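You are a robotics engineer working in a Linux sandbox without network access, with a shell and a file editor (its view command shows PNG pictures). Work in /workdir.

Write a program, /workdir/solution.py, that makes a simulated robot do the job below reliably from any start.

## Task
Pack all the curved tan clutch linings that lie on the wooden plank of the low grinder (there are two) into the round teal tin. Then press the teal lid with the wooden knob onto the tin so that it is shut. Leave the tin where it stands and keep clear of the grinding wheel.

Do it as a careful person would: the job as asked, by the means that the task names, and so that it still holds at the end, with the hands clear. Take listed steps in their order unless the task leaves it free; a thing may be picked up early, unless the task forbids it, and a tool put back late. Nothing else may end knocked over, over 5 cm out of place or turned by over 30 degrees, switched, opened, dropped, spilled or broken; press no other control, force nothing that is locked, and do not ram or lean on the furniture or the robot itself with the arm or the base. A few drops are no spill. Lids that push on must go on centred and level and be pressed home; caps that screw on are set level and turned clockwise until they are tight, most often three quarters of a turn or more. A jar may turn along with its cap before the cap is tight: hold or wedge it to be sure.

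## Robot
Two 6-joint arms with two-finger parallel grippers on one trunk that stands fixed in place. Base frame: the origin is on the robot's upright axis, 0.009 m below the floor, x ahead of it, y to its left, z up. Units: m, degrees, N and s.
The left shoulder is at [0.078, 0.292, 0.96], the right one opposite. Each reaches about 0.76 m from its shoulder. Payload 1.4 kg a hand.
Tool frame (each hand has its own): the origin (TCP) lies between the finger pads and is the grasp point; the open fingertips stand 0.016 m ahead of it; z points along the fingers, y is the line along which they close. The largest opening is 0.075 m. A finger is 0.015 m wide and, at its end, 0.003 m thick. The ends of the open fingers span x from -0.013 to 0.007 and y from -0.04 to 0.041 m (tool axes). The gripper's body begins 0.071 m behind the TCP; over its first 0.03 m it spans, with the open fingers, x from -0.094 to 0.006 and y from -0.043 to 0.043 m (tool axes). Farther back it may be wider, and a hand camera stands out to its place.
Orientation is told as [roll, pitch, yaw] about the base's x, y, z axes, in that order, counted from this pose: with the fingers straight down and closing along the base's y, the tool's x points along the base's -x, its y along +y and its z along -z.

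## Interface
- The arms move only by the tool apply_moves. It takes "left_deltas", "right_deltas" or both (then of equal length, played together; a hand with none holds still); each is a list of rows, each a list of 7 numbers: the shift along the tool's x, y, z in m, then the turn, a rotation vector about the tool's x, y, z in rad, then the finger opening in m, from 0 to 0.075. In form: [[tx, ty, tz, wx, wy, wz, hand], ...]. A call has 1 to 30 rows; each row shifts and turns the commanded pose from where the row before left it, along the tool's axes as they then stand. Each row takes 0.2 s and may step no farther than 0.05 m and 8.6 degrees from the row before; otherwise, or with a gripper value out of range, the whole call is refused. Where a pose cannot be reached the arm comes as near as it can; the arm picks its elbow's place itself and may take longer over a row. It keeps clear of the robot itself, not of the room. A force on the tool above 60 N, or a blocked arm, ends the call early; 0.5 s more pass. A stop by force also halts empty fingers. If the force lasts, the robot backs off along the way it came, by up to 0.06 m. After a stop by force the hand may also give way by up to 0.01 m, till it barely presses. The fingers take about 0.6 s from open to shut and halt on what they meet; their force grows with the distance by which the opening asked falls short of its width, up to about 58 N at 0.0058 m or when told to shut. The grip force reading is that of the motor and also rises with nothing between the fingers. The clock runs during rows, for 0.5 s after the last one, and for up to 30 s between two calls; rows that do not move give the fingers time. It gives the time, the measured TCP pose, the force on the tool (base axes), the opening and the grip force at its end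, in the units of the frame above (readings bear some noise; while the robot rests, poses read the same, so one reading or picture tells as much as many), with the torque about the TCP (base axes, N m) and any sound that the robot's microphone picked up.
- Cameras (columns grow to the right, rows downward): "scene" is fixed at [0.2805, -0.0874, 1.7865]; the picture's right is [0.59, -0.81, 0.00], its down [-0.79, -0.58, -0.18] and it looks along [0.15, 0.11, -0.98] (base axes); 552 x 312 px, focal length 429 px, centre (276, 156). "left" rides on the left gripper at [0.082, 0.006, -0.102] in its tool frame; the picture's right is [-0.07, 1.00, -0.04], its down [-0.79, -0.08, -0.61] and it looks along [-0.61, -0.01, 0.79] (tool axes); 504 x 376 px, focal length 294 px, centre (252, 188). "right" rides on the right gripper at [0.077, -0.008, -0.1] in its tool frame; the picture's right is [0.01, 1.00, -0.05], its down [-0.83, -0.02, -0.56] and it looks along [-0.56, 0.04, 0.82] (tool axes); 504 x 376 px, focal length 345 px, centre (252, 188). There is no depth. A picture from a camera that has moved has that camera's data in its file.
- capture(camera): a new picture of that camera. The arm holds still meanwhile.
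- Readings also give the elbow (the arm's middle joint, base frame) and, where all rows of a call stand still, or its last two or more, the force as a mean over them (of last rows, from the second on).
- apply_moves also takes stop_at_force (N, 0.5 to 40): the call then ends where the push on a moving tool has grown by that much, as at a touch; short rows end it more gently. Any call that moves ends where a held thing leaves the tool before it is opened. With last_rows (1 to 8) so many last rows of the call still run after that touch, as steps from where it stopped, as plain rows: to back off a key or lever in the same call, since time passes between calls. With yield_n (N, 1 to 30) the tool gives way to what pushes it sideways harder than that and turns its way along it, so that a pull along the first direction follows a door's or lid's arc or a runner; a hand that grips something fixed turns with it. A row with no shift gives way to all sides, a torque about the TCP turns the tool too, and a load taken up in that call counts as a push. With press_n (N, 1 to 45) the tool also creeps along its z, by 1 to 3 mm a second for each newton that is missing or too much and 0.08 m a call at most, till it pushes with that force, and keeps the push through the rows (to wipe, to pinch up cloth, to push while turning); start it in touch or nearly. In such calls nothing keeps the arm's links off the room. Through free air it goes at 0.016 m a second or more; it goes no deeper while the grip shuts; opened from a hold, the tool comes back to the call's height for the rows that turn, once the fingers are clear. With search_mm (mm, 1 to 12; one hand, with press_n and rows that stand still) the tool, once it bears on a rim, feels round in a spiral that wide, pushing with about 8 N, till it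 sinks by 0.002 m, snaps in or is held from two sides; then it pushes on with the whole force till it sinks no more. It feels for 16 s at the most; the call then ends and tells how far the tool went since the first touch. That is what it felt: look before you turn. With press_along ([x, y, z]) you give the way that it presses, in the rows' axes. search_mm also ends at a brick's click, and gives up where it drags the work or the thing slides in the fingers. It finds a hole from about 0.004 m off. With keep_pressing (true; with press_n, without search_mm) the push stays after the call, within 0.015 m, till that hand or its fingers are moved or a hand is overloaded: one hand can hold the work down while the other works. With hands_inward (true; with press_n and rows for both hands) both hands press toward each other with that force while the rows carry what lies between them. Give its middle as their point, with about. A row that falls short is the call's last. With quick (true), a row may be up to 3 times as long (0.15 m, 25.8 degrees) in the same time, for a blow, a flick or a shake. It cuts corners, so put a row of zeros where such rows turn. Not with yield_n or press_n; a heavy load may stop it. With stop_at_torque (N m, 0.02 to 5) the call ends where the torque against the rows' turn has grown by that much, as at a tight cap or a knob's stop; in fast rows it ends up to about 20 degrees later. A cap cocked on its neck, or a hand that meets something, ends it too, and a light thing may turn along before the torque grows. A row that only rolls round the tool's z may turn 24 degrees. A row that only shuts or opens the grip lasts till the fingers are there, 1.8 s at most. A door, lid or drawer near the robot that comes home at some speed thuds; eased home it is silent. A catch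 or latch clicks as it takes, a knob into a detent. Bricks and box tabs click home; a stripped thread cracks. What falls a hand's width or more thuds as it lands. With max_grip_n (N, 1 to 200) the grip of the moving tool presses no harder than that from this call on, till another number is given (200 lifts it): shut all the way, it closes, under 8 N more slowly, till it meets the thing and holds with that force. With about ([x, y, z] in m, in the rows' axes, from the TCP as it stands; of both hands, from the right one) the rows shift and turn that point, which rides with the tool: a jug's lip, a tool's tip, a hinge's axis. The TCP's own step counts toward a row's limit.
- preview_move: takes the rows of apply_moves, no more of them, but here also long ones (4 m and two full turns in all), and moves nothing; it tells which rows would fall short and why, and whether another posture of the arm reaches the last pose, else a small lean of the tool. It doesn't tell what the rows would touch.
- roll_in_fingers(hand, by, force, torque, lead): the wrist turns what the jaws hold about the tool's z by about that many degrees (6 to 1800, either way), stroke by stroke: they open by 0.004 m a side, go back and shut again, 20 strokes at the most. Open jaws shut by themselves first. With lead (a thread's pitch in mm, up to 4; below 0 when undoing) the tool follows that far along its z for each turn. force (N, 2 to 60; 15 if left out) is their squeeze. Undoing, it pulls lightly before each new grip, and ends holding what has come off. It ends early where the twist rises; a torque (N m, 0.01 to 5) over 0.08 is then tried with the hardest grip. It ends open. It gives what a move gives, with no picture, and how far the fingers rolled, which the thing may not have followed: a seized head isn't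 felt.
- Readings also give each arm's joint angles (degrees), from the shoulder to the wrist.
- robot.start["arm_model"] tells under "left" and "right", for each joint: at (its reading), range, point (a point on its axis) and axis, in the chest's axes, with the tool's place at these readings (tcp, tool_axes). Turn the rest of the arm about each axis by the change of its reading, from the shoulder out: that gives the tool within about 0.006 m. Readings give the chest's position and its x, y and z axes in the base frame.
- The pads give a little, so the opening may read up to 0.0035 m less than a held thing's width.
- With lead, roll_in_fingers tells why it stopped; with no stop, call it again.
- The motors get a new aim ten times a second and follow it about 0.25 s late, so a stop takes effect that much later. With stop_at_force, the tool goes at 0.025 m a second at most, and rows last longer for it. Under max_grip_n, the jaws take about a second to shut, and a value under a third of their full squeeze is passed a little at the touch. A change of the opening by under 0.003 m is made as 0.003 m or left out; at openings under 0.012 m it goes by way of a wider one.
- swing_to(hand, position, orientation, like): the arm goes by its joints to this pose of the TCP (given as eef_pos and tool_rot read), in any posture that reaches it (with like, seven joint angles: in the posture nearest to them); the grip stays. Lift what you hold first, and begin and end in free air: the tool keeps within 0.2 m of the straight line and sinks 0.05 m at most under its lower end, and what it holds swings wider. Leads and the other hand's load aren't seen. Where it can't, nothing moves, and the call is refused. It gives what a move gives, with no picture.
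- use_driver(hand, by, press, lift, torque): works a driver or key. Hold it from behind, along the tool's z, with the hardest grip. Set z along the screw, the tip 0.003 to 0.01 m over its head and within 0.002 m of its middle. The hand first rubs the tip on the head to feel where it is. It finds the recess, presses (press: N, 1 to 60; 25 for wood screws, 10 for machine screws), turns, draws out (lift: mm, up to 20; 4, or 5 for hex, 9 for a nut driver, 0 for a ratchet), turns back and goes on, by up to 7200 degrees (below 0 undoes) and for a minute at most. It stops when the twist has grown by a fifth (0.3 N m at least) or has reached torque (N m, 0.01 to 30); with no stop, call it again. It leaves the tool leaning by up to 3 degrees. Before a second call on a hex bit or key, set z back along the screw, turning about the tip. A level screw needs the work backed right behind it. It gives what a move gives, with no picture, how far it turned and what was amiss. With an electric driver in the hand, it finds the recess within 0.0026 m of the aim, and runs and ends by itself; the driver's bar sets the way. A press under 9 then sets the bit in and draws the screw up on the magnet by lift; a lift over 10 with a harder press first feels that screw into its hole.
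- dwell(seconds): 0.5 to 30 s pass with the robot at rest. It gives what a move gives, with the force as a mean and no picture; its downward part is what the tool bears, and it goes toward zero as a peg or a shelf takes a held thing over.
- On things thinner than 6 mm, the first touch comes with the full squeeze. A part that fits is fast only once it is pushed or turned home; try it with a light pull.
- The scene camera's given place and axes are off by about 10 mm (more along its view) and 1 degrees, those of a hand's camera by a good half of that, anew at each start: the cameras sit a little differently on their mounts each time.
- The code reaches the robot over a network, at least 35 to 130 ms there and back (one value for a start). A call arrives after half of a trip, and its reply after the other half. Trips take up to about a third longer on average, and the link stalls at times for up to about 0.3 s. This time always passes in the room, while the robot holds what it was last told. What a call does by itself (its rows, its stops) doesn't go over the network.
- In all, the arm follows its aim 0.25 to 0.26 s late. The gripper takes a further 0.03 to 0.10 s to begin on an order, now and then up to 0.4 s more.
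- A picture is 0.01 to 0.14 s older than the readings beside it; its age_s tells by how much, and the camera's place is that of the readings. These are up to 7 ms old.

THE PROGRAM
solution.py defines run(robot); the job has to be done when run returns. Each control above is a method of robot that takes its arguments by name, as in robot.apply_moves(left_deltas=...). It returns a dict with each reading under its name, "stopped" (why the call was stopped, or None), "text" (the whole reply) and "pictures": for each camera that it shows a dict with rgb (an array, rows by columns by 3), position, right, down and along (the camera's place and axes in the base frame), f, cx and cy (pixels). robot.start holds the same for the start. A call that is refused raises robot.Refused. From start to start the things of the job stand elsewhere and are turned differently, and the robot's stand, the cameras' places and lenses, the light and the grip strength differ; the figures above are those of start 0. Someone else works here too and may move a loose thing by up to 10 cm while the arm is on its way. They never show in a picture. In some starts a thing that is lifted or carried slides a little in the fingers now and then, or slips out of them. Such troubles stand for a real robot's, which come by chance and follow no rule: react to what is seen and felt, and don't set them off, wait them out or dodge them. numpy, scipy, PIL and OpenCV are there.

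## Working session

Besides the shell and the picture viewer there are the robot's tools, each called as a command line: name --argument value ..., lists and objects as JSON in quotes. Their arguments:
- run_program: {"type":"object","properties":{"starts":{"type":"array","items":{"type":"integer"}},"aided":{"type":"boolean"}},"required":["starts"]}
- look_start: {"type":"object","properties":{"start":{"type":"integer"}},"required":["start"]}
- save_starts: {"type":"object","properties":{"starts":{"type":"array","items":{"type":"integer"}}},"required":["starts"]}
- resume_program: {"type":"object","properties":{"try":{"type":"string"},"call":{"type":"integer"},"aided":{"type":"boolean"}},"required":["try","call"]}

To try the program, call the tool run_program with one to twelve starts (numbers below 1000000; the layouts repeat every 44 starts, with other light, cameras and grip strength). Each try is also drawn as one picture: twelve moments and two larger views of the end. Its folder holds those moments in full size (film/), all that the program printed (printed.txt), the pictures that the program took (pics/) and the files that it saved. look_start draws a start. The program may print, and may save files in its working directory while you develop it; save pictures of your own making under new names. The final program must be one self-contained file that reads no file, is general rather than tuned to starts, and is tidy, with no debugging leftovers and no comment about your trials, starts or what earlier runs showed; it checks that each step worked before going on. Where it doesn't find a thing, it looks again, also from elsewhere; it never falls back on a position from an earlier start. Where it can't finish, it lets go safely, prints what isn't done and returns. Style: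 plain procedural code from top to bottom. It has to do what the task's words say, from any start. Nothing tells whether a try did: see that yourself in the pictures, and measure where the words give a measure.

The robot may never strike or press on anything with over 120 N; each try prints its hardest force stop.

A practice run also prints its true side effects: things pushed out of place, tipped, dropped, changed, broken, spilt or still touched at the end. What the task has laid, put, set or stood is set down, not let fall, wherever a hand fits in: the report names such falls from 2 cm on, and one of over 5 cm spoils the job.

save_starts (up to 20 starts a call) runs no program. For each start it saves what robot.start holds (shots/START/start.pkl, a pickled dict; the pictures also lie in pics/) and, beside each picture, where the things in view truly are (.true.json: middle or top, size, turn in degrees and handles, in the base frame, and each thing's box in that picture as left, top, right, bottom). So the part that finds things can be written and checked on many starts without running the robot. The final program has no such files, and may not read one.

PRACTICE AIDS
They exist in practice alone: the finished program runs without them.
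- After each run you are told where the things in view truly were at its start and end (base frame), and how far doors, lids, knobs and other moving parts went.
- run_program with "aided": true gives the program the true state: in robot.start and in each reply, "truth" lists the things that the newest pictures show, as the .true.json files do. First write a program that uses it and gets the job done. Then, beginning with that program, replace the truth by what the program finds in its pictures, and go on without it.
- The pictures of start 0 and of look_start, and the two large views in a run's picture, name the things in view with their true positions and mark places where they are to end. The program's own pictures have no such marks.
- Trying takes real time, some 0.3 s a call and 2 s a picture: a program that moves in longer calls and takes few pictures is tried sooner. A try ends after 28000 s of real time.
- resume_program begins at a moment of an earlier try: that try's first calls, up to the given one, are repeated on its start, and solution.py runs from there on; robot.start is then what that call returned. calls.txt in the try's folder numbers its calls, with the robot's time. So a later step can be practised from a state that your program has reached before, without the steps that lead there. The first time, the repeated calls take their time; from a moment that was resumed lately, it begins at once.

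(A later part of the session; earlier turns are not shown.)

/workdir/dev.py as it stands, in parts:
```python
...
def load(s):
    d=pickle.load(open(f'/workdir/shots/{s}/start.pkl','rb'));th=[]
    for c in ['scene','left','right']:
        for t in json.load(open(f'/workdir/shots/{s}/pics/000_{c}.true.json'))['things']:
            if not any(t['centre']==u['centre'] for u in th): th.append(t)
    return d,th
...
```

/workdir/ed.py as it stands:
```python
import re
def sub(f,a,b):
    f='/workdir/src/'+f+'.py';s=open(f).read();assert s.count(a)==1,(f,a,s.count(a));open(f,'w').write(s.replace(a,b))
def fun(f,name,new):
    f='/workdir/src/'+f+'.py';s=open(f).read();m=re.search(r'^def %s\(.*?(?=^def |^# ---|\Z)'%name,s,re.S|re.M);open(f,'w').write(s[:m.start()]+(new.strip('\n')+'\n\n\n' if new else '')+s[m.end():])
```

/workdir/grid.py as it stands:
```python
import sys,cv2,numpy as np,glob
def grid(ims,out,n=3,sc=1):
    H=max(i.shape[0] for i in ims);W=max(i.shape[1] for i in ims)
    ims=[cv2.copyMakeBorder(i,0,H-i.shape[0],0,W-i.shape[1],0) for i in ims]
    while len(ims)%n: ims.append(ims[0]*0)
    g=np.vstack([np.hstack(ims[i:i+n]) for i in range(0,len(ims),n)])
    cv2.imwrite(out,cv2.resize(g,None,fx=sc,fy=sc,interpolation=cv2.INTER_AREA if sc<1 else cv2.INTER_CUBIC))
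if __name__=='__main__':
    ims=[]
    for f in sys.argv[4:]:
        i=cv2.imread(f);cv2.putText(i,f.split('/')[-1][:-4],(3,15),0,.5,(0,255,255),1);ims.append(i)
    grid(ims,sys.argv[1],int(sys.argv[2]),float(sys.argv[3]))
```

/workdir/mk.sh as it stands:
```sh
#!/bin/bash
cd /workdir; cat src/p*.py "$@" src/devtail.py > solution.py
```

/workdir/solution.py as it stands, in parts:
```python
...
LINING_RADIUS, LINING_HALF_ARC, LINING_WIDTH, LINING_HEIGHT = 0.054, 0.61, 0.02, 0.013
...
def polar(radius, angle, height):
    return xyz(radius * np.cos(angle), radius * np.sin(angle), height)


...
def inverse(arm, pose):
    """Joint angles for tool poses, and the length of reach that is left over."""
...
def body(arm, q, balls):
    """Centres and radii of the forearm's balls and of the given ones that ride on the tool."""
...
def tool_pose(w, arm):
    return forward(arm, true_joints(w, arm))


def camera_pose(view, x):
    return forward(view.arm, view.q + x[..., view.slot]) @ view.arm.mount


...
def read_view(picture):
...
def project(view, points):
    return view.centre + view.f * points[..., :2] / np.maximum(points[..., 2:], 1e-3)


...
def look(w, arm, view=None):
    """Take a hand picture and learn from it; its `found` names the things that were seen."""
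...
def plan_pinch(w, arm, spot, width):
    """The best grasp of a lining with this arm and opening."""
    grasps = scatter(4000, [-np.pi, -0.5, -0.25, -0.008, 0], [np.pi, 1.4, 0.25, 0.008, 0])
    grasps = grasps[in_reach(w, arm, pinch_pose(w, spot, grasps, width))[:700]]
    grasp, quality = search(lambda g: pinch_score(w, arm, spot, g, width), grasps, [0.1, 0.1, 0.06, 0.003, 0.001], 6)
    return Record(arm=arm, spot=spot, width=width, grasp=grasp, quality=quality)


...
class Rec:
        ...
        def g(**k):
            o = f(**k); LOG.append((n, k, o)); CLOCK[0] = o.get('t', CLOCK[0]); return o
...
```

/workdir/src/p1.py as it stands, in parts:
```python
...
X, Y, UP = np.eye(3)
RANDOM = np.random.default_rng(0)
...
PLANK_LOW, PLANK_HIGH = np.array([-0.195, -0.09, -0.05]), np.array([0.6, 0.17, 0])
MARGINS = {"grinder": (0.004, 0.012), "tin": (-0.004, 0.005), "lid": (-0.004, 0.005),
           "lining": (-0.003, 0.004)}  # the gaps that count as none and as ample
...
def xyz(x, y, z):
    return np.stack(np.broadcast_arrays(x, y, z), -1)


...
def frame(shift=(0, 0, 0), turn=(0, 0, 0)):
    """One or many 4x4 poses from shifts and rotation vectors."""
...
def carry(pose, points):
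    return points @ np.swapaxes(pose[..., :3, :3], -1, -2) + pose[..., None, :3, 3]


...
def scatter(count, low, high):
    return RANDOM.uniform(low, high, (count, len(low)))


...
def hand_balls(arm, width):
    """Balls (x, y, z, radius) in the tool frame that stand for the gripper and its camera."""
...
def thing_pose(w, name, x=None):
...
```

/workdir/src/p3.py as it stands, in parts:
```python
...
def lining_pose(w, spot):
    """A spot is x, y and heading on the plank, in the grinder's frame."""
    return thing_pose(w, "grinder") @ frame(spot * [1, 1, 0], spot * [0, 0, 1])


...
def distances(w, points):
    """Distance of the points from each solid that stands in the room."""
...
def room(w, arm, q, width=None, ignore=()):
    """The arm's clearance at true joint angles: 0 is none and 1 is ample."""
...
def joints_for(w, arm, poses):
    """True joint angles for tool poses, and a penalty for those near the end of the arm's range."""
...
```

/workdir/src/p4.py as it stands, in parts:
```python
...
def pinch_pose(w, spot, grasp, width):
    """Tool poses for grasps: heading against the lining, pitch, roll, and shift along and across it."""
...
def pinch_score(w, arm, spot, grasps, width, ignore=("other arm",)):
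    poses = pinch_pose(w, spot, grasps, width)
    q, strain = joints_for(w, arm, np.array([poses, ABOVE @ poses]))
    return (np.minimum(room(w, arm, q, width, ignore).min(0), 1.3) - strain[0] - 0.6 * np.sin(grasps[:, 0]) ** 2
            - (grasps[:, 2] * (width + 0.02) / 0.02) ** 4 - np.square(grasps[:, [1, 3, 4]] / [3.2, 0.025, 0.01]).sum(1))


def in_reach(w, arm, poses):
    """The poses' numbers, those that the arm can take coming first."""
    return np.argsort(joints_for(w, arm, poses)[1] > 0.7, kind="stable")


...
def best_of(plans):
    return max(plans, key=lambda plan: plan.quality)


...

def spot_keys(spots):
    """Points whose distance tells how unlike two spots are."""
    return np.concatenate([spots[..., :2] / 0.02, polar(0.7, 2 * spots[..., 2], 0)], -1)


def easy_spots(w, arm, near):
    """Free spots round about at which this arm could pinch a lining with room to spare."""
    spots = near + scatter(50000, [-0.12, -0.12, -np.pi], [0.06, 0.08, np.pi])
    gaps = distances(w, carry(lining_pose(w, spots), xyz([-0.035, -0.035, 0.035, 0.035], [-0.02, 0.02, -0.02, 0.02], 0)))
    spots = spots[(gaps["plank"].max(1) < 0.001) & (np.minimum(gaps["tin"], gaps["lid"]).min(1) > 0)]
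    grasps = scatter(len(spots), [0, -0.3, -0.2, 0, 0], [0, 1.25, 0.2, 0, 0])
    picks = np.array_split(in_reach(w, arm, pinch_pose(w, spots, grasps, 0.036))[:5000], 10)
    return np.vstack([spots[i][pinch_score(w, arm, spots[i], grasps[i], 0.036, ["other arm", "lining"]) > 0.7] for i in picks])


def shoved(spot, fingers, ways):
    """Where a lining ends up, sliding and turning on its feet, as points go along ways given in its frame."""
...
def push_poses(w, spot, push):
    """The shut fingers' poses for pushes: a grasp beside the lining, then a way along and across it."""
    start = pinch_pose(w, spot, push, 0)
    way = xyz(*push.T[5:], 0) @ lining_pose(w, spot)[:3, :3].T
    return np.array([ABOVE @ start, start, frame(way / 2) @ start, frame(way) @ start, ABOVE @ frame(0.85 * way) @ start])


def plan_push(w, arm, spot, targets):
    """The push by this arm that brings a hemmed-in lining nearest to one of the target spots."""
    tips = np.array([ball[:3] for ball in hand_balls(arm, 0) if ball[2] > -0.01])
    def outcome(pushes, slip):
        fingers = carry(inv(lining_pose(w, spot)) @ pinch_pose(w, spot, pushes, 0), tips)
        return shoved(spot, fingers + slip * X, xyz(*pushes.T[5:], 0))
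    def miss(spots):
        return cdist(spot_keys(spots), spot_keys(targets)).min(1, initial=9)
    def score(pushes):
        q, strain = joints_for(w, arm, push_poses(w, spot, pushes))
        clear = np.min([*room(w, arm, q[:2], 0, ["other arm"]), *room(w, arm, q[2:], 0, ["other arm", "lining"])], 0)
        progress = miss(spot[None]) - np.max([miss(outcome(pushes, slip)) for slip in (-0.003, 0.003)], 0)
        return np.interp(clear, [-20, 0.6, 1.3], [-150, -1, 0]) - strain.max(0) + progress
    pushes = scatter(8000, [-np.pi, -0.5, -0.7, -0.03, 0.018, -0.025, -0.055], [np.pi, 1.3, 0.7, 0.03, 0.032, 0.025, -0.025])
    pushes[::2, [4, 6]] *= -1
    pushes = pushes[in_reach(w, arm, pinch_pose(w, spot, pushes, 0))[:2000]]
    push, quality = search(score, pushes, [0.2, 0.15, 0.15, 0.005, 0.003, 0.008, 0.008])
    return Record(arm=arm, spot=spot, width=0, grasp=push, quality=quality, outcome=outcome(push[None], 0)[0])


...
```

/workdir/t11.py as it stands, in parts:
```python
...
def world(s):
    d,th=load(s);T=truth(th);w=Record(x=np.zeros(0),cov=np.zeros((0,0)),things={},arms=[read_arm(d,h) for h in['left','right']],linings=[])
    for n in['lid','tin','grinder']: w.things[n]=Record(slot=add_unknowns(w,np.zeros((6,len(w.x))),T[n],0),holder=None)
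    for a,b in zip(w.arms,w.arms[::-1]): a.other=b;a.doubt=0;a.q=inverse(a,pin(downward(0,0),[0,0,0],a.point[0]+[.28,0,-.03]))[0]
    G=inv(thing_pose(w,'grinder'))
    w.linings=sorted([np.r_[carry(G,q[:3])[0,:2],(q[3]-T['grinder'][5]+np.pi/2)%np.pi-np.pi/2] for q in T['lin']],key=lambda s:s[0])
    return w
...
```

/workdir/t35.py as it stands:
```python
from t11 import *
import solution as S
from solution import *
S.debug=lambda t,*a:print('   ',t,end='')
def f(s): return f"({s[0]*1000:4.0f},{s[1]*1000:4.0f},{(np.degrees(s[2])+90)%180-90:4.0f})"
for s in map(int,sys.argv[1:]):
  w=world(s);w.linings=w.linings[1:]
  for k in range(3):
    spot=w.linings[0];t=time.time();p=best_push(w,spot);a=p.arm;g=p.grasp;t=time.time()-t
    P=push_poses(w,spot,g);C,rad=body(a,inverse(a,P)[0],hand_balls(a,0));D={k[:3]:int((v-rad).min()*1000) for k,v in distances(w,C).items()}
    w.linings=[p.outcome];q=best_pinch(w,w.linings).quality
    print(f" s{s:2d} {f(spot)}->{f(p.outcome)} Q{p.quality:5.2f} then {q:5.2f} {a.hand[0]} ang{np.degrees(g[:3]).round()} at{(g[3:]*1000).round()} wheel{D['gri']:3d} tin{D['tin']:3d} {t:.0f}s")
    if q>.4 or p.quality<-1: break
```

```bash
cd /workdir && cat > e.py <<'EOF'
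from ed import *
fun('p4','spot_keys','');fun('p4','easy_spots','')
fun('p1','search','''
def search(score, candidates, spread, rounds=7, shrink=0.65):
    """Climb from the best candidates by ever smaller random steps. Gives the winner and its score."""
    for step in range(rounds + 1):
        batches = np.array_split(candidates, 1 + len(candidates) // 500)
        scores = np.concatenate([score(batch) for batch in batches])
        best = candidates[np.argsort(-scores)[:max(3, int(24 * shrink ** (1.6 * step)))]]
        children = np.repeat(best, 240 // len(best), 0)
        candidates = np.vstack([best, children + RANDOM.normal(size=children.shape) * spread * shrink ** step])
    return best[0], scores.max()
''')
fun('p4','plan_push','''
def plan_push(w, arm, side, pinch):
    """The push from one side after which a lining is easiest to pinch. Its last five numbers are that grasp."""
    spot, tips = pinch.spot, np.array([ball[:3] for ball in hand_balls(arm, 0) if ball[2] > -0.01])
    def outcome(pushes, slip):
        fingers = carry(inv(lining_pose(w, spot)) @ pinch_pose(w, spot, pushes, 0), tips)
        return shoved(spot, fingers + slip * X, xyz(*pushes.T[5:7], 0))
    def ease(spots, grasps):
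        gaps = distances(w, carry(lining_pose(w, spots), xyz([-0.03, -0.03, 0.03, 0.03], [-0.01, 0.01] * 2, 0)))
        astray = np.max([gaps["plank"], 0.004 - gaps["tin"], 0.004 - gaps["lid"]], (0, 2))
        return pinch_score(w, pinch.arm, spots, grasps, 0.036, ["other arm", "lining"]) - 100 * astray
    def score(pushes):
        q, strain = joints_for(w, arm, push_poses(w, spot, pushes))
        clear = np.min([*room(w, arm, q[:2], 0, ["other arm"]), *room(w, arm, q[2:], 0, ["other arm", "lining"])], 0)
        then = np.min([ease(outcome(pushes, slip), pushes[:, 7:]) for slip in (-0.003, 0.003)], 0)
        return then + np.interp(clear, [-20, 0.7, 1.3], [-42, -0.5, 0]) - strain.max(0)
    pushes = scatter(6000, [-np.pi, -0.5, -0.7, -0.03, 0.02, -0.025, -0.06, 0, 0.4, -0.2, 0, 0],
                     [np.pi, 1.3, 0.7, 0.03, 0.032, 0.025, -0.035, 0, 1.2, 0.2, 0, 0])
    pushes[:, [4, 6]] *= side
    pushes[::2, 7] = np.pi
    pushes = pushes[in_reach(w, arm, pinch_pose(w, spot, pushes, 0))[:1500]]
    spread = [0.15, 0.1, 0.1, 0.004, 0.002, 0.006, 0.006, 0.1, 0.1, 0.04, 0.002, 0]
    push, quality = search(score, pushes, spread, 16, 0.87)
    return Record(arm=arm, spot=spot, width=0, grasp=push, quality=quality, outcome=outcome(push[None], 0)[0])
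''')
sub('p4','way = xyz(*push.T[5:], 0)','way = xyz(*push.T[5:7], 0)')
fun('p4','best_push','''
def best_push(w, pinch):
    return best_of(plan_push(w, arm, side, pinch) for arm in w.arms for side in (-1, 1))
''')
EOF
python3 e.py; ./mk.sh; export OMP_NUM_THREADS=1; sed -i 's/p=best_push(w,spot)/p=best_push(w,Record(spot=spot,arm=w.arms[1]))/; s/range(3)/range(2)/' t35.py
python3 t35.py 25 22 9 20 18 33 > /tmp/a.txt & python3 t35.py 0 23 27 35 19 10 13 > /tmp/b.txt; wait; cat /tmp/a.txt /tmp/b.txt
```

```text
 s25 ( -31,  61, -60)->( -56,  49, -71) Q-2.46 then -0.28 r ang[127.  38. -26.] at[  -1.   18.    8.  -30. 2988.  342. -207.   -7.    0.] wheel  5 tin -2 12s
 s22 ( -37, -31, -39)->( -44, -67,  18) Q 0.43 then  1.21 r ang[134.  48. -34.] at[ -31.   29.   24.  -73.  145. 1062.  172.   -2.    0.] wheel 10 tin  4 12s
 s 9 ( -45, -24, -30)->( -69, -52, -62) Q 0.24 then  1.07 r ang[131.  41. -39.] at[  -0.   31.   14.  -67. 2801.  889. -143.   -0.    0.] wheel  9 tin  4 12s
 s20 ( -39, -26, -48)->( -75, -50, -78) Q 0.48 then  1.21 r ang[153.  35. -40.] at[ -11.   23.   31.  -67. 3052.  913. -119.    1.    0.] wheel  8 tin  5 13s
 s18 ( -39, -43, -28)->( -44, -69,  13) Q 0.78 then  1.21 r ang[136.  33. -33.] at[ -16.   28.   -6.  -65.  196. 1029.   45.    0.    0.] wheel 12 tin  6 13s
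 s33 ( -33, -45, -20)->( -35, -70,  16) Q 0.90 then  1.20 r ang[123.  40. -34.] at[ -20.   32.    2.  -56.   70. 1062.  -36.    1.    0.] wheel 15 tin  7 13s
 s 0 ( -51,   7,  52)->( -51,   7,  52) Q 0.25 then  0.14 l ang[ -9.  68. -17.] at[ -46.  -25.  -15.   15.  341. 1331.   43.   -7.    0.] wheel 39 tin  9 12s
 s 0 ( -51,   7,  52)->( -51,   7,  52) Q 0.35 then  0.14 r ang[ 22.  68. -25.] at[ -42.  -38.  -33.   29.  502. 1321. -135.   -3.    0.] wheel 30 tin 25 12s
 s23 ( -50, -25,  15)->( -50, -25,  15) Q 0.92 then  0.22 r ang[ 43.  62. -25.] at[   1.  -37.    0.   23.  649. 1261.   84.   -2.    0.] wheel 22 tin 14 12s
 s23 ( -50, -25,  15)->( -38, -52,  41) Q 0.79 then  1.15 r ang[ 75.  56. -23.] at[   4.   32.  -26.  -56. -109. 1164.   90.   -2.    0.] wheel 14 tin  6 13s
 s27 ( -55,  -1, -68)->( -55,  -1, -68) Q 0.56 then  0.22 l ang[126.  63. -25.] at[  41.  -28.   18.   31. 2571. 1264. -156.    6.    0.] wheel 18 tin 14 13s
 s27 ( -55,  -1, -68)->( -55,  -1, -68) Q 0.57 then  0.25 l ang[125.  59. -17.] at[  27.  -32.   32.   31. 2571. 1261. -161.    6.    0.] wheel 20 tin  8 13s
 s35 ( -44, -48, -21)->( -45, -69,  13) Q 0.97 then  1.21 r ang[100.  56. -14.] at[-31.  32.  12. -52. 199. 951. -96.  -0.   0.] wheel 15 tin  8 13s
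 s19 ( -42, -23,  18)->( -42, -23,  18) Q 0.83 then  0.33 r ang[ 58.  62. -37.] at[   1.  -31.   -9.   18.  593. 1221.   48.   -9.    0.] wheel 16 tin 14 14s
 s19 ( -42, -23,  18)->( -42, -23,  18) Q 0.84 then  0.32 l ang[-69.  16.  48.] at[ -33.  -33.  -23.   25.  576. 1241.   82.   -9.    0.] wheel 46 tin 10 13s
 s10 ( -42, -53, -25)->( -46, -74,   5) Q 1.09 then  1.19 r ang[118.  45. -31.] at[-16.  37.  -3. -55. 235. 997. -21.   0.   0.] wheel 17 tin 11 12s
 s13 ( -47, -16, -80)->( -47, -16, -80) Q 0.76 then  0.53 r ang[119.  68. -17.] at[  35.  -33.    4.   38. 2683. 1263. -142.   -4.    0.] wheel 20 tin 12 12s
```

```bash
cd /workdir && cat > e.py <<'EOF'
from ed import *
sub('p4','0.006, 0.006, 0.1, 0.1, 0.04, 0.002, 0]','0.006, 0.006, 0, 0.1, 0.04, 0.002, 0]')
sub('p4','return then + np.interp(clear, [-20, 0.7, 1.3], [-42, -0.5, 0])','return np.tanh(then) + np.minimum(then, 0) / 2 + np.interp(clear, [-20, 0.7, 1.3], [-21, -0.3, 0])')
sub('p1','"grinder": (0.004, 0.012)','"grinder": (0.006, 0.013)')
EOF
python3 e.py; ./mk.sh; export OMP_NUM_THREADS=1; sed -i 's/g\[3:\]\*1000/g[3:7]*1000/' t35.py; cat >> t35.py <<'EOF'
  if s==25:
    Gi=inv(thing_pose(w,'grinder'))
    for k,v in distances(w,C).items():
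      for j in range(5):
        i=np.argmin(v[j]-rad)
        if k in('grinder','tin','lid'): print('  ',k,j,round((v[j]-rad)[i]*1000,1),(carry(inv(P[j]),C[j,i])[0]*1000).round(),rad[i],(carry(Gi,C[j,i])[0]*1000).round())
EOF
python3 t35.py 25 22 9 20 18 33 > /tmp/a.txt & python3 t35.py 0 23 27 35 19 10 13 > /tmp/b.txt; wait; cat /tmp/a.txt /tmp/b.txt
```

```text
 s25 ( -31,  61, -60)->( -68,  59,  75) Q-2.81 then  0.01 r ang[135.  39. -33.] at[ 22.  18. -19. -54.] wheel -3 tin-16 14s
   grinder 0 -3.9 [-9. -5. -7.] 0.001 [-10.  50.  42.]
   grinder 1 -2.7 [ -2. -35. -78.] 0.009 [-26.   2.  88.]
   grinder 2 11.2 [-23. -35. -78.] 0.009 [-57.  14.  99.]
   grinder 3 31.5 [-23. -35. -78.] 0.009 [-85.   9.  99.]
   grinder 4 20.2 [-23. -35. -78.] 0.009 [-76.  10. 111.]
   lid 0 56.2 [-44.  14. -29.] 0.001 [-42.  72.  65.]
   lid 1 47.2 [-52.  16. -34.] 0.001 [-48.  76.  59.]
   lid 2 36.5 [-38.  11. -23.] 0.001 [-65.  64.  47.]
   lid 3 29.6 [-33.   9. -18.] 0.001 [-87.  57.  42.]
   lid 4 38.6 [-24.   5.  -7.] 0.001 [-68.  56.  44.]
   tin 0 4.7 [ -2.  35. -78.] 0.009 [-83.  17.  62.]
   tin 1 -2.6 [ -2.  35. -78.] 0.009 [-83.  17.  50.]
   tin 2 -8.9 [ -2.  35. -78.] 0.009 [-111.   12.   50.]
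   tin 3 -16.9 [  5.  21. -47.] 0.001 [-108.   13.   34.]
   tin 4 -5.4 [  5.  18. -40.] 0.001 [-94.  18.  43.]
 s22 ( -37, -31, -39)->( -47, -68,  13) Q 0.36 then  1.21 r ang[132.  51. -34.] at[-24.  29.  16. -72.] wheel 12 tin  5 14s
 s 9 ( -45, -24, -30)->( -46, -63,  28) Q 0.03 then  1.18 r ang[128.  57. -23.] at[-28.  23.  23. -67.] wheel 12 tin  4 14s
 s20 ( -39, -26, -48)->( -84, -51, -83) Q 0.21 then  1.23 r ang[159.  27. -38.] at[ -5.  17.  21. -70.] wheel  8 tin  5 15s
 s18 ( -39, -43, -28)->( -42, -68,  20) Q 0.56 then  1.21 r ang[137.  38. -29.] at[-29.  27.  11. -64.] wheel 13 tin  4 14s
 s33 ( -33, -45, -20)->( -33, -66,  24) Q 0.74 then  1.19 r ang[103.  58. -17.] at[-38.  31.  17. -63.] wheel 18 tin  8 14s
 s 0 ( -51,   7,  52)->( -44,   2,  68) Q-0.32 then  0.73 r ang[38. 65. -3.] at[-19.  22. -13. -27.] wheel 13 tin  1 14s
 s23 ( -50, -25,  15)->( -35, -63,  27) Q 0.59 then  1.19 r ang[ 74.  56. -24.] at[  4.  31.  -3. -53.] wheel 15 tin  5 13s
 s27 ( -55,  -1, -68)->( -65,  -3,  89) Q 0.08 then  0.64 r ang[145.  65. -31.] at[ 28.  17.  -5. -27.] wheel 10 tin  8 14s
 s35 ( -44, -48, -21)->( -45, -69,  18) Q 0.69 then  1.21 r ang[117.  48. -25.] at[-23.  32.   0. -62.] wheel 16 tin  8 15s
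 s19 ( -42, -23,  18)->( -26, -62,  28) Q 0.54 then  1.16 r ang[ 68.  56. -28.] at[  7.  30. -12. -54.] wheel 15 tin  7 14s
 s10 ( -42, -53, -25)->( -47, -77,   3) Q 0.70 then  1.19 r ang[121.  41. -31.] at[-15.  33.   0. -47.] wheel 16 tin 10 14s
 s13 ( -47, -16, -80)->( -58, -15,  75) Q 0.58 then  1.02 r ang[170.  61. -38.] at[ 26.  16.   3. -32.] wheel 12 tin 25 14s
```

```bash
cd /workdir && export OMP_NUM_THREADS=1; cat > t36.py <<'EOF'
import sys,pickle,cv2,numpy as np
import solution as S
from solution import *
S.debug=lambda *a:None
ims=[]
for spec in sys.argv[1:]:
    r,i,own=spec.split(':');w,hand,pic=pickle.load(open(f'snaps/{r}.pkl','rb'))[int(i)];w=pickle.loads(w)
    arm=w.arms[hand=='right'];view=look(w,arm,read_view(pic));o=arm if own=='1' else arm.other
    T=inv(camera_pose(view,w.x))@tool_pose(w,o)
    box=np.array([[x,y,z] for z in(-.071,-.083) for x,y in[(.006,.043),(.006,-.043),(-.094,-.043),(-.094,.043)]])
    P=project(view,carry(T,box));c=P.mean(0);R=max(100,abs(P-c).max()*1.2);K=350/R
    M=np.array([[-K,0,K*(c[0]+R)],[0,-K,K*(c[1]+R*.8)]],float)
    im=cv2.warpAffine(np.uint8(255*(pic['rgb'][...,::-1]/255)**.55),M,(700,560))
    for p in P: cv2.circle(im,(M@np.r_[p,1]).astype(int).tolist(),3,(0,0,255),-1)
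    for b in hand_balls(o,o.width):
        if b[3]<.002: cv2.circle(im,(M@np.r_[project(view,carry(T,b[:3]))[0],1]).astype(int).tolist(),1,(0,255,0),-1)
    ims.append(im)
cv2.imwrite('g.jpg',np.hstack(ims))
EOF
python3 t36.py 022_start58:75:0 022_start58:71:1
```

```text
(no output)
```

View /workdir/g.jpg

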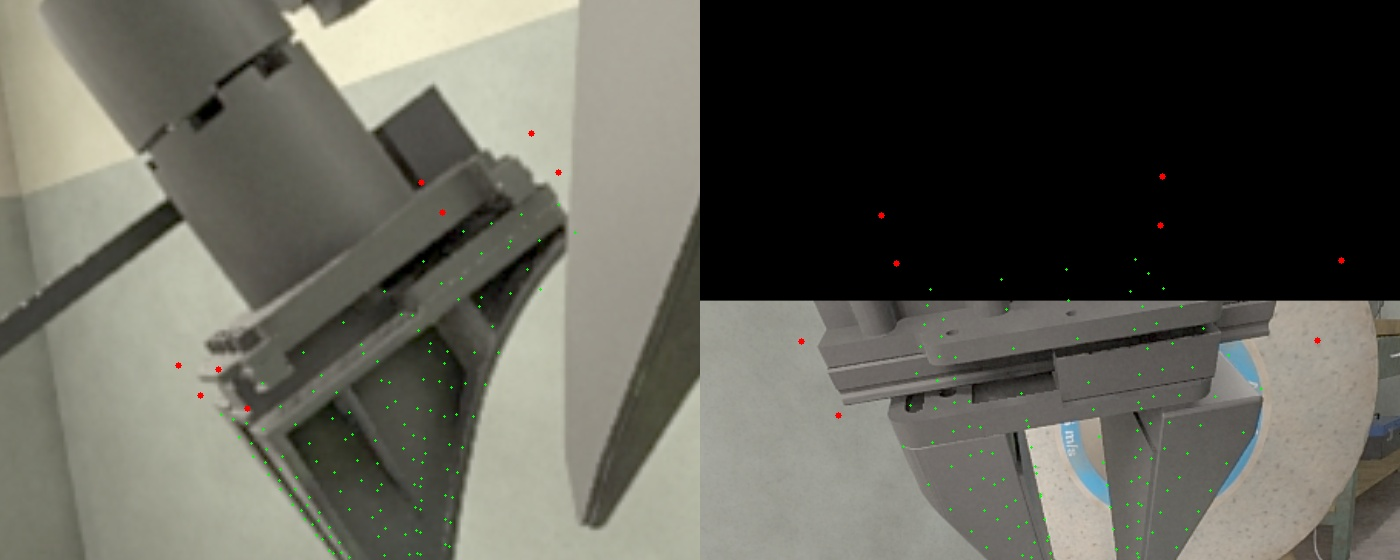

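```bash
cd /workdir && cat > e.py <<'EOF'
from ed import *
sub('p4','    start = pinch_pose(w, spot, push, 0)\n','    start = frame(0.003 * UP) @ pinch_pose(w, spot, push, 0)\n')
sub('p4','inv(lining_pose(w, spot)) @ pinch_pose(w, spot, pushes, 0), tips)','inv(lining_pose(w, spot)) @ push_poses(w, spot, pushes)[1], tips)')
sub('p4','fingers + slip * X,','fingers + slip,')
sub('p4','for slip in (-0.003, 0.003)]','for slip in xyz([-0.003, 0.003], 0, 0.001)]')
sub('p4','np.interp(clear, [-20, 0.7, 1.3], [-21, -0.3, 0])','np.interp(clear, [-20, 0.2, 0.7, 1.3], [-80, -0.9, -0.3, 0])')
EOF
python3 e.py; ./mk.sh; export OMP_NUM_THREADS=1; sed -i '/if s==25/,$d' t35.py; sed -i 's/p.quality<-1/p.quality<-9/; s/range(2)/range(3)/' t35.py
python3 t35.py 25 22 9 20 18 33 > /tmp/a.txt & python3 t35.py 25 0 23 27 35 19 10 > /tmp/b.txt; wait; cat /tmp/a.txt /tmp/b.txt
```

```text
 s25 ( -31,  61, -60)->( -31,  61, -60) Q-3.33 then -1.21 r ang[130.  31.  -9.] at[-26. -27.  -6.   8.] wheel 12 tin  5 13s
 s25 ( -31,  61, -60)->( -31,  61, -60) Q-3.27 then -1.20 r ang[156.  29. -14.] at[-29. -23.  -3.   7.] wheel 12 tin  5 13s
 s25 ( -31,  61, -60)->( -31,  61, -60) Q-3.35 then -1.21 r ang[138.  33.  -9.] at[-33. -28.  -0.  18.] wheel 12 tin  4 14s
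 s22 ( -37, -31, -39)->( -51, -73,   9) Q 0.48 then  1.22 r ang[144.  36. -37.] at[-16.  20.   7. -73.] wheel 12 tin  6 14s
 s 9 ( -45, -24, -30)->( -71, -70, -30) Q 0.02 then  1.03 r ang[91. 72. -3.] at[ -3.  28.   7. -59.] wheel 11 tin  9 14s
 s20 ( -39, -26, -48)->( -72, -62, -46) Q 0.49 then  1.16 r ang[144.  46. -39.] at[-17.  24.  22. -57.] wheel 11 tin  6 14s
 s18 ( -39, -43, -28)->( -46, -75,   6) Q 0.66 then  1.21 r ang[128.  42. -33.] at[-17.  28.   6. -56.] wheel 16 tin  9 14s
 s33 ( -33, -45, -20)->( -35, -71,  17) Q 0.74 then  1.20 r ang[111.  51. -29.] at[-25.  33.  11. -60.] wheel 18 tin 11 14s
 s25 ( -31,  61, -60)->( -31,  61, -60) Q-3.33 then -1.21 r ang[130.  31.  -9.] at[-26. -27.  -6.   8.] wheel 12 tin  5 14s
 s25 ( -31,  61, -60)->( -31,  61, -60) Q-3.27 then -1.20 r ang[156.  29. -14.] at[-29. -23.  -3.   7.] wheel 12 tin  5 14s
 s25 ( -31,  61, -60)->( -31,  61, -60) Q-3.35 then -1.21 r ang[138.  33.  -9.] at[-33. -28.  -0.  18.] wheel 12 tin  4 14s
 s 0 ( -51,   7,  52)->( -43,   1,  62) Q-0.46 then  0.67 r ang[ 46.  64. -14.] at[ -6.  23. -18. -25.] wheel  9 tin  0 14s
 s23 ( -50, -25,  15)->( -39, -50,  38) Q 0.71 then  1.15 r ang[ 75.  56. -25.] at[  5.  29. -28. -54.] wheel 16 tin  8 14s
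 s27 ( -55,  -1, -68)->( -68,  -4, -88) Q-0.05 then  0.55 r ang[157.  51. -35.] at[  8.  22.  12. -35.] wheel 11 tin  3 15s
 s35 ( -44, -48, -21)->( -49, -76,   7) Q 0.80 then  1.22 r ang[115.  43. -35.] at[ -5.  33. -12. -58.] wheel 15 tin 11 14s
 s19 ( -42, -23,  18)->( -24, -59,  40) Q 0.66 then  1.11 r ang[ 67.  57. -27.] at[  5.  29. -18. -62.] wheel 16 tin  8 14s
 s10 ( -42, -53, -25)->( -48, -76,   0) Q 0.77 then  1.18 r ang[178.   9. -42.] at[ -6.  26. -22. -53.] wheel 15 tin 11 14s
```

```bash
cd /workdir && export OMP_NUM_THREADS=1; cat > t37.py <<'EOF'
from t11 import *
from solution import *
for s in (25,0,27):
 w=world(s);w.linings=w.linings[1:];spot=w.linings[0]
 for a in w.arms:
  for ln,ac,h in[(0,0,.010),(-.015,0,.008),(.015,0,.008),(-.022,.014,.003),(0,.013,.006)]:
    def P(c): return frame(h*UP)@pinch_pose(w,spot,c,0)
    def score(c):
        q,st=joints_for(w,a,P(c));return np.minimum(room(w,a,q,0,['other arm','lining']),1.3)-st
    c=scatter(6000,[-3.2,-.6,-1,ln,ac],[3.2,1.5,1,ln,ac]);g,Q=search(score,c[in_reach(w,a,P(c))[:1500]],[.15,.1,.1,0,0])
    C,rad=body(a,inverse(a,P(g))[0],hand_balls(a,0));D={k[:3]:int((v-rad).min()*1000) for k,v in distances(w,C).items()}
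    if Q>-1: print(s,a.hand,ln,ac,h,round(Q,2),np.degrees(g[:3]).round(),D,round(inverse(a,P(g))[1],3))
EOF
python3 t37.py
```

```text
25 left 0 0 0.01 -0.4 [122.  46. -29.] {'gri': 12, 'pla': 13, 'lid': 39, 'tin': 0, 'lin': 0} 0.003
25 left -0.015 0 0.008 -0.59 [129.  45. -30.] {'gri': 19, 'pla': 11, 'lid': 27, 'tin': -2, 'lin': -1} 0.003
25 left 0.015 0 0.008 -0.84 [113.  48. -28.] {'gri': 8, 'pla': 6, 'lid': 45, 'tin': -3, 'lin': -1} 0.003
25 right 0 0 0.01 0.77 [170.  11. -36.] {'gri': 15, 'pla': 12, 'lid': 22, 'tin': 9, 'lin': 0} 0.012
25 right -0.015 0 0.008 1.06 [162.  24. -33.] {'gri': 16, 'pla': 10, 'lid': 22, 'tin': 8, 'lin': -2} 0.029
25 right 0.015 0 0.008 0.07 [178.   4. -41.] {'gri': 9, 'pla': 10, 'lid': 20, 'tin': 2, 'lin': -2} 0.018
25 right -0.022 0.014 0.003 0.7 [134.  38. -25.] {'gri': 14, 'pla': 6, 'lid': 27, 'tin': 6, 'lin': 0} 0.02
25 right 0 0.013 0.006 0.28 [120.  44. -25.] {'gri': 10, 'pla': 9, 'lid': 39, 'tin': 2, 'lin': 0} 0.027
0 left 0 0 0.01 1.04 [ 24.  60. -22.] {'gri': 18, 'pla': 13, 'lid': 74, 'tin': 8, 'lin': 0} 0.026
0 left -0.015 0 0.008 1.12 [ 13.  66. -10.] {'gri': 21, 'pla': 11, 'lid': 81, 'tin': 7, 'lin': -1} 0.036
0 left 0.015 0 0.008 0.38 [ 38.  60. -35.] {'gri': 16, 'pla': 11, 'lid': 68, 'tin': 5, 'lin': -1} 0.007
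0 left -0.022 0.014 0.003 0.63 [19. 72.  6.] {'gri': 27, 'pla': 6, 'lid': 73, 'tin': 6, 'lin': -1} 0.012
0 left 0 0.013 0.006 0.22 [ 31.  59. -21.] {'gri': 17, 'pla': 9, 'lid': 61, 'tin': 0, 'lin': 0} 0.02
0 right 0 0 0.01 1.3 [ 29.  62. -24.] {'gri': 22, 'pla': 13, 'lid': 73, 'tin': 8, 'lin': 0} 0.1
0 right -0.015 0 0.008 1.3 [ 25.  62. -15.] {'gri': 19, 'pla': 11, 'lid': 80, 'tin': 10, 'lin': -1} 0.112
0 right 0.015 0 0.008 1.07 [ 36.  63. -33.] {'gri': 15, 'pla': 11, 'lid': 68, 'tin': 6, 'lin': -1} 0.089
0 right -0.022 0.014 0.003 1.3 [35. 71.  0.] {'gri': 19, 'pla': 6, 'lid': 72, 'tin': 9, 'lin': -3} 0.112
0 right 0 0.013 0.006 1.14 [ 35.  72. -13.] {'gri': 16, 'pla': 9, 'lid': 61, 'tin': 7, 'lin': -1} 0.098
27 left 0 0 0.01 1.3 [135.  67. -15.] {'gri': 20, 'pla': 13, 'lid': 79, 'tin': 7, 'lin': 0} 0.061
27 left -0.015 0 0.008 0.82 [148.  73. -11.] {'gri': 17, 'pla': 11, 'lid': 64, 'tin': 6, 'lin': -1} 0.025
27 left 0.015 0 0.008 1.3 [20. 10. 56.] {'gri': 25, 'pla': 10, 'lid': 76, 'tin': 10, 'lin': -2} 0.067
27 left -0.022 0.014 0.003 0.39 [-186.   -3.  -27.] {'gri': 15, 'pla': 5, 'lid': 14, 'tin': 2, 'lin': 0} 0.02
27 left 0 0.013 0.006 1.21 [153.  56. -32.] {'gri': 19, 'pla': 9, 'lid': 79, 'tin': 7, 'lin': 0} 0.048
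27 right 0 0 0.01 1.3 [155.  65. -21.] {'gri': 18, 'pla': 13, 'lid': 78, 'tin': 14, 'lin': 0} 0.118
27 right -0.015 0 0.008 1.3 [153.  73. -14.] {'gri': 17, 'pla': 11, 'lid': 64, 'tin': 9, 'lin': -1} 0.103
27 right 0.015 0 0.008 1.3 [178.  43. -38.] {'gri': 19, 'pla': 10, 'lid': 93, 'tin': 8, 'lin': -2} 0.122
27 right -0.022 0.014 0.003 0.77 [155.  68. -25.] {'gri': 13, 'pla': 6, 'lid': 58, 'tin': 4, 'lin': -2} 0.091
27 right 0 0.013 0.006 1.3 [134.  76.  -4.] {'gri': 18, 'pla': 9, 'lid': 82, 'tin': 12, 'lin': -1} 0.097
```

```bash
cd /workdir && cat > e.py <<'EOF'
from ed import *
fun('p4','shoved','''
def dents(points, margin):
    """How deep points in a lining's frame lie within its sides."""
    x, y, z = np.moveaxis(points, -1, 0)
    beside = (abs(x) < 0.03) & (z < LINING_HEIGHT - x ** 2 / (2 * LINING_RADIUS))
    return np.maximum(LINING_WIDTH / 2 + margin - abs(y), 0) * beside


def shoved(spot, fingers, ways):
    """Where a lining ends up, sliding and turning on its feet, as points go along ways given in its frame."""
    moves = np.zeros((len(ways), 3))
    for share in np.linspace(0, 1, 24):
        points = carry(frame(turn=-moves * UP), fingers + (share * ways - moves * [1, 1, 0])[:, None])
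        depths = dents(points, 0.001)
        x, y, _ = points[range(len(ways)), depths.argmax(1)].T
        slide = -np.sign(y) * depths.max(1) / (1 + (x / 0.026) ** 2)
        moves += polar(slide, moves[:, 2] + np.pi / 2, slide * x / 0.026 ** 2)
    return spot + carry(frame(turn=spot * UP), moves)
''')
fun('p4','plan_push','''
def plan_push(w, arm, side, pinch):
    """The push from one side after which a lining is easiest to pinch. Its last five numbers are that grasp."""
    spot, ignore = pinch.spot, ["other arm", "lining"]
    tips = np.array([ball[:3] for ball in hand_balls(arm, 0) if ball[2] > -0.01])
    def ease(spots, grasps):
        gaps = distances(w, carry(lining_pose(w, spots), xyz([-0.03, -0.03, 0.03, 0.03], [-0.01, 0.01] * 2, 0)))
        astray = np.max([gaps["plank"], 0.004 - gaps["tin"], 0.004 - gaps["lid"]], (0, 2))
        return np.interp(pinch_score(w, pinch.arm, spots, grasps, 0.036, ignore), [-99, 0.7, 1.3], [-60, 0.6, 0.8]) - 100 * astray
    def score(pushes):
        poses = push_poses(w, spot, pushes)
        q, strain = joints_for(w, arm, poses)
        clear = np.interp(room(w, arm, q, 0, ignore).min(0), [-20, 0.2, 0.7, 1.3], [-80, -1.2, -0.4, 0])
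        fingers, ways = carry(inv(lining_pose(w, spot)) @ poses[1], tips), xyz(*pushes.T[5:7], 0)
        then = [ease(shoved(spot, fingers + slip, ways), pushes[:, 7:]) for slip in xyz([-0.003, 0.003], 0, 0.001)]
        return np.min(then, 0) + clear - strain.max(0) - 70 * dents(fingers - 0.002 * UP, 0.005).max(1)
    pushes = scatter(6000, [-np.pi, -0.5, -0.7, -0.03, 0.014, -0.025, -0.06, 0, 0.4, -0.2, 0, 0],
                     [np.pi, 1.3, 0.7, 0.03, 0.03, 0.025, -0.03, 0, 1.2, 0.2, 0, 0])
    pushes[:, [4, 6]] *= side
    pushes[::2, 7] = np.pi
    pushes = pushes[in_reach(w, arm, pinch_pose(w, spot, pushes, 0))[:1500]]
    push, quality = search(score, pushes, [0.15, 0.1, 0.1, 0.004, 0.002, 0.006, 0.006, 0, 0.1, 0.04, 0.002, 0], 16, 0.87)
    fingers = carry(inv(lining_pose(w, spot)) @ push_poses(w, spot, push)[1], tips)
    return Record(arm=arm, spot=spot, width=0, grasp=push, quality=quality,
                  outcome=shoved(spot, fingers, xyz(*push[5:7, None], 0))[0])
''')
EOF
python3 e.py; ./mk.sh; export OMP_NUM_THREADS=1
python3 t35.py 25 22 9 20 18 33 > /tmp/a.txt & python3 t35.py 0 23 27 35 19 10 9 > /tmp/b.txt; wait; cat /tmp/a.txt /tmp/b.txt
cat > t38.py <<'EOF'
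from t11 import *
from solution import *
w=world(25)
for y in map(float,sys.argv[1:]):
  for x in (-.045,-.06,-.075):
    o=[]
    for th in (-90,-60,-30,0,30,60):
        w.linings=[np.array([x,y,np.radians(th)])];o.append(max(plan_pinch(w,w.arms[1],w.linings[0],wd).quality for wd in(.032,)))
    print(x,y,np.round(o,1))
EOF
python3 t38.py .03 .05 > /tmp/a.txt & python3 t38.py .07 .09 > /tmp/b.txt; wait; cat /tmp/a.txt /tmp/b.txt
```

```text
 s25 ( -31,  61, -60)->( -31,  61, -60) Q-2.52 then -1.21 r ang[152.  29. -15.] at[-30. -20.  -2.   8.] wheel 13 tin  7 14s
 s25 ( -31,  61, -60)->( -31,  61, -60) Q-2.67 then -1.20 r ang[142.  39. -11.] at[-36. -17. -17.  27.] wheel 12 tin  4 12s
 s25 ( -31,  61, -60)->( -31,  61, -60) Q-2.57 then -1.21 r ang[136.  33.  -9.] at[-32. -25.  -2.  13.] wheel 13 tin  5 11s
 s22 ( -37, -31, -39)->( -50, -75,   4) Q 0.72 then  1.21 r ang[124.  53. -31.] at[-21.  19.  19. -61.] wheel 18 tin 10 11s
 s 9 ( -45, -24, -30)->( -80, -63, -49) Q-0.12 then  1.12 l ang[-23.   9.  52.] at[  0.  17.   6. -57.] wheel 13 tin  6 11s
 s20 ( -39, -26, -48)->( -70, -62, -45) Q 0.72 then  1.12 r ang[134.  55. -34.] at[-19.  21.  29. -51.] wheel 15 tin  8 11s
 s18 ( -39, -43, -28)->( -45, -74,  11) Q 0.71 then  1.21 r ang[120.  45. -30.] at[-18.  23.   5. -57.] wheel 18 tin 11 11s
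 s33 ( -33, -45, -20)->( -34, -69,  19) Q 0.74 then  1.20 r ang[111.  60. -36.] at[-25.  18.   8. -48.] wheel 24 tin 10 12s
 s 0 ( -51,   7,  52)->( -42,   1,  66) Q-0.30 then  0.67 r ang[38. 67. -9.] at[-15.  12. -34. -44.] wheel 14 tin  7 14s
 s23 ( -50, -25,  15)->( -41, -48,  34) Q 0.75 then  1.15 r ang[ 70.  58. -17.] at[ -2.  24. -20. -45.] wheel 16 tin 10 12s
 s27 ( -55,  -1, -68)->( -67,  -3, -89) Q 0.23 then  0.59 r ang[145.  63. -27.] at[ 17.  15.   4. -27.] wheel 15 tin 11 11s
 s35 ( -44, -48, -21)->( -48, -77,  -1) Q 0.75 then  1.19 r ang[108.  46. -23.] at[-21.  20.  17. -38.] wheel 20 tin 11 11s
 s19 ( -42, -23,  18)->( -23, -64,  33) Q 0.75 then  1.15 r ang[ 62.  61. -21.] at[  1.  26.  -7. -56.] wheel 15 tin 11 11s
 s10 ( -42, -53, -25)->( -47, -76,   1) Q 0.74 then  1.18 r ang[134.  29. -31.] at[-16.  19.   0. -38.] wheel 21 tin  8 11s
 s 9 ( -45, -24, -30)->( -71, -61, -45) Q 0.26 then  0.83 r ang[129.  41. -37.] at[ -1.  22.   3. -55.] wheel 13 tin  7 11s
-0.045 0.03 [-1.2 -1.5 -1.6 -1.3 -1.1 -1.2]
-0.06 0.03 [-1.  -0.9 -1.2 -1.  -0.8 -0.7]
-0.075 0.03 [-1.  -1.  -1.3 -1.1 -0.9 -0.8]
-0.045 0.05 [-0.7 -1.1 -1.3 -0.8 -0.5 -0.4]
-0.06 0.05 [-0.4 -0.4 -0.8 -0.6 -0.2 -0.1]
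-0.075 0.05 [-0.4 -0.6 -0.9 -0.5 -0.2 -0.1]
-0.045 0.07 [-0.1 -0.5 -0.9 -0.8 -0.2 -0.1]
-0.06 0.07 [ 0.1 -0.2 -0.7 -0.7 -0.1  0.2]
-0.075 0.07 [-0.1 -0.3 -0.7 -0.6 -0.3 -0.1]
-0.045 0.09 [ 0.3 -0.2 -0.9 -1.  -0.3  0.3]
-0.06 0.09 [-0.1 -0.4 -0.8 -0.8 -0.5 -0.3]
-0.075 0.09 [-0.6 -0.5 -0.9 -1.1 -1.1 -0.7]
```

```bash
cd /workdir && cat > t39.py <<'EOF'
import glob,re,numpy as np,sys
A={}
for f in sorted(sum([glob.glob(f'runs/{r}_*/dbg.txt') for r in sys.argv[1:]],[])):
    seq=[]
    for l in list(open(f))+['']:
        m=re.search(r'^\[(\d+).*glide \[(.*)\]',l)
        if m: seq.append((int(m[1]),round(float(np.linalg.norm(np.array(m[2].split(),float))),1)))
        else:
            for k,(c,v) in enumerate(seq[1:],1):
                if c==seq[k-1][0]: break
                A.setdefault(k,[]).append(v)
                if k==2 and v>5.5: print(f[5:-8],seq)
            seq=[]
for k in A: print(k,len(A[k]),np.percentile(A[k],[50,75,90,97,100]))
EOF
python3 t39.py 021 022
```

```text
021_start31 [(59, 28.6), (60, 5.0), (61, 5.6), (62, 4.6)]
021_start31 [(83, 28.2), (84, 4.0), (85, 7.0), (86, 7.0)]
021_start31 [(95, 31.0), (96, 4.7), (97, 5.7), (98, 5.0)]
021_start4 [(61, 25.8), (62, 2.7), (63, 9.0), (64, 10.0)]
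022_start57 [(61, 11.1), (62, 13.2), (63, 12.8), (64, 11.6)]
022_start57 [(77, 10.9), (78, 12.4), (79, 11.8), (80, 11.1)]
022_start75 [(54, 29.0), (55, 3.8), (56, 5.8), (57, 4.6)]
1 193 [ 2.4    3.8    5.48   8.248 13.2  ]
2 50 [ 1.95   3.3    5.71  10.484 12.8  ]
3 24 [ 2.8    4.6    9.1   11.255 11.6  ]
```

```bash
cd /workdir && sed -n '/^\[61 /,/^\[69 /p' runs/021_start4/dbg.txt | cut -c1-120; sed -n '/^\[54 /,/^\[63 /p' runs/022_start75/dbg.txt | cut -c1-120; python3 - <<'EOF'
import pickle
L=pickle.load(open('/workdir/runs/021_start4/log.pkl','rb'))
for i in range(60,68):
    r=L[i][2]
    if L[i][0]=='apply_moves': print(i,r['left_joint angles'],r['left_wrist_force'],r['left_ft_torque'])
EOF
python3 grid.py g.jpg 3 0.8 runs/021_start4/v061_left.jpg runs/021_start4/v066_left.jpg runs/022_start75/v059_left.jpg
```

```text
[61 t=124] look left ['lid'] hand shift [-3.   0.2 -3.5] lid:0.77/37/0.26
[61 t=124]   glide [  0.5   0.  -25.8] 0.9
[62 t=125]   glide [-1.9  0.3 -1.9] 0.4
[63 t=126]   glide [-4.9  2.1 -7.2] 0.6
[64 t=127]   glide [-5.3  2.2 -8.2] 0.8
[66 t=128] look left ['lid'] hand shift [-1.   0.7 -1.9] lid:0.44/54/0.49
[66 t=128]   glide [0.2 0.6 0.9] 0.2
[67 t=129] knob width 0.0204
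[67 t=129]   glide [ 0.  0. 20.] 0.0
[68 t=130]   glide [-0.5 -1.   1.6] 0.1
[68 t=130] route 3 1 enough 2.0 got 2.0 ends 2.4 2.5
[69 t=134] route 1 1 enough 2.0 got 3.3 ends 9.7 3.3
[54 t=111] look right ['lid'] hand shift [ 0.5 -4.4 -2.3] lid:0.68/33/0.28
[54 t=111]   glide [ -0.6   3.3 -28.8] 0.8
[55 t=113]   glide [-0.7 -2.3 -2.9] 0.4
[56 t=114]   glide [-4.2 -1.8 -3.5] 1.3
[57 t=114]   glide [-3.  -1.  -3.3] 1.0
[59 t=115] look right [] hand shift [0. 0. 0.] lid:0.24/45/0.31 lid:0.36/45/0.15
[59 t=115]   glide [-1.4 -2.1 -3. ] 0.7
[60 t=116]   glide [-2.5 -1.1 -2.4] 1.4
[61 t=117]   glide [-1.8 -0.8 -2.5] 0.8
[62 t=118]   glide [-1.7 -1.1 -2.9] 0.6
[64 t=120] knob width 0.0204
[64 t=120]   glide [ 0.  0. 20.] 0.0
[65 t=121]   glide [-3.2  1.4 -4.7] 0.8
[65 t=121] route 9 1 enough 2.0 got 2.6 ends 1.6 2.6
[66 t=126] route 1 1 enough 2.0 got 4.9 ends 10.3 4.9
[68 t=130] look right ['lid', 'tin'] hand shift [-0.7  1.5  0.4] tin:0.67/23/0.27 lid:0.51/62/0.26
[69 t=130] look left ['grinder', 'lid', 'tin'] hand shift [ 2.  -1.1  2.6] grinder:1.00/19/0.34 tin:0.87/64/0.20 lid:0.8
[69 t=130]   fit [-6.6 -1.1 26.1] tilt [-6.6 -2.6]
[69 t=130]   glide [  2.3  -1.4 -13. ] 1.5
[70 t=132]   glide [-0.6 -0.7 -1.8] 0.5
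[71 t=132]   glide [-1.3  1.  -0.3] 0.6
[72 t=132] look right ['lid', 'tin'] hand shift [0.  0.1 0.1] tin:0.65/33/0.38 lid:0.48/62/0.27
[73 t=132] look left ['grinder', 'lid', 'tin'] hand shift [-0.1  0.3  0. ] grinder:1.00/18/0.40 tin:0.90/63/0.21 lid:1.0
[73 t=132]   fit [-3.6 -4.1 13.4] tilt [-5.5 -2.2]
[73 t=132] STROKE
[75 t=135] look right ['lid', 'tin'] hand shift [-1.9 -1.6 -3.5] tin:0.35/26/0.69 lid:0.45/52/0.45
[76 t=135] look left ['grinder', 'lid', 'tin'] hand shift [-0.   0.1  0.1] grinder:0.93/15/0.39 tin:0.77/35/0.21 lid:0.3
[76 t=135]   fit [  0.5   0.4 -15.8] tilt [-2.2 -2.6]
[77 t=138] press 5 moved [-1.5 -0.2 -1.4] F [0.6, -0.4, 1.0]
[78 t=140] HEARD snap
[78 t=140] press 10 moved [-3.1 -1.7 -3.3] F [-2.1, -0.5, 7.9]
[80 t=143]   glide [ 0.  0. 30.] 0.0
[81 t=145]   glide [3.  0.8 4.7] 0.8
[82 t=146] route 1 1 enough 2.0 got 3.6 ends 4.0 9.8
[83 t=150] route 1 1 enough 2.0 got 12.1 ends 13.3 12.1
[85 t=152] look left ['grinder', 'lid', 'tin'] hand shift [-0.6  1.1 -0.8] grinder:1.00/40/0.19 tin:0.77/35/0.17 lid:0.9
[85 t=152]   fit [  0.9  -1.3 -14.1] tilt [-0.9  0.3]
[85 t=152] route 1 1 enough 2.0 got 9.8 ends 12.1 9.8
[86 t=156] end real 257 s
60 [27.4, 99.7, 0.0, 40.7, -24.3, 89.1, -0.3] [-7.8, 4.9, 6.4] [0.05, 0.0, -0.01]
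62 [27.4, 108.7, 0.0, 28.4, -22.2, 89.2, -0.7] [-7.9, 4.1, 5.2] [-0.06, -0.08, 0.02]
63 [27.4, 108.8, 0.0, 26.8, -20.8, 89.2, -0.8] [3.3, -1.2, -2.4] [-0.08, 0.01, 0.07]
64 [27.4, 108.9, 0.0, 26.6, -21.0, 89.3, -0.8] [6.5, -2.5, -5.2] [0.04, 0.14, -0.03]
65 [27.4, 109.0, 0.0, 27.8, -21.7, 89.1, -0.9] [4.0, -1.9, -3.0] [0.01, 0.1, 0.01]
67 [27.4, 108.9, 0.0, 28.1, -22.0, 89.1, -0.7] [-1.9, 1.5, 0.1] [-0.06, -0.06, -0.02][ WARN:0@0.009] global loadsave.cpp:275 findDecoder imread_('runs/022_start75/v059_left.jpg'): can't open/read file: check file path/integrity
Traceback (most recent call last):
  File "/workdir/grid.py", line 12, in <module>
    grid(ims,sys.argv[1],int(sys.argv[2]),float(sys.argv[3]))
    ~~~~^^^^^^^^^^^^^^^^^^^^^^^^^^^^^^^^^^^^^^^^^^^^^^^^^^^^^
  File "/workdir/grid.py", line 3, in grid
    H=max(i.shape[0] for i in ims);W=max(i.shape[1] for i in ims)
  File "/workdir/grid.py", line 3, in <genexpr>
    H=max(i.shape[0] for i in ims);W=max(i.shape[1] for i in ims)
          ^^^^^^^
AttributeError: 'NoneType' object has no attribute 'shape'
```

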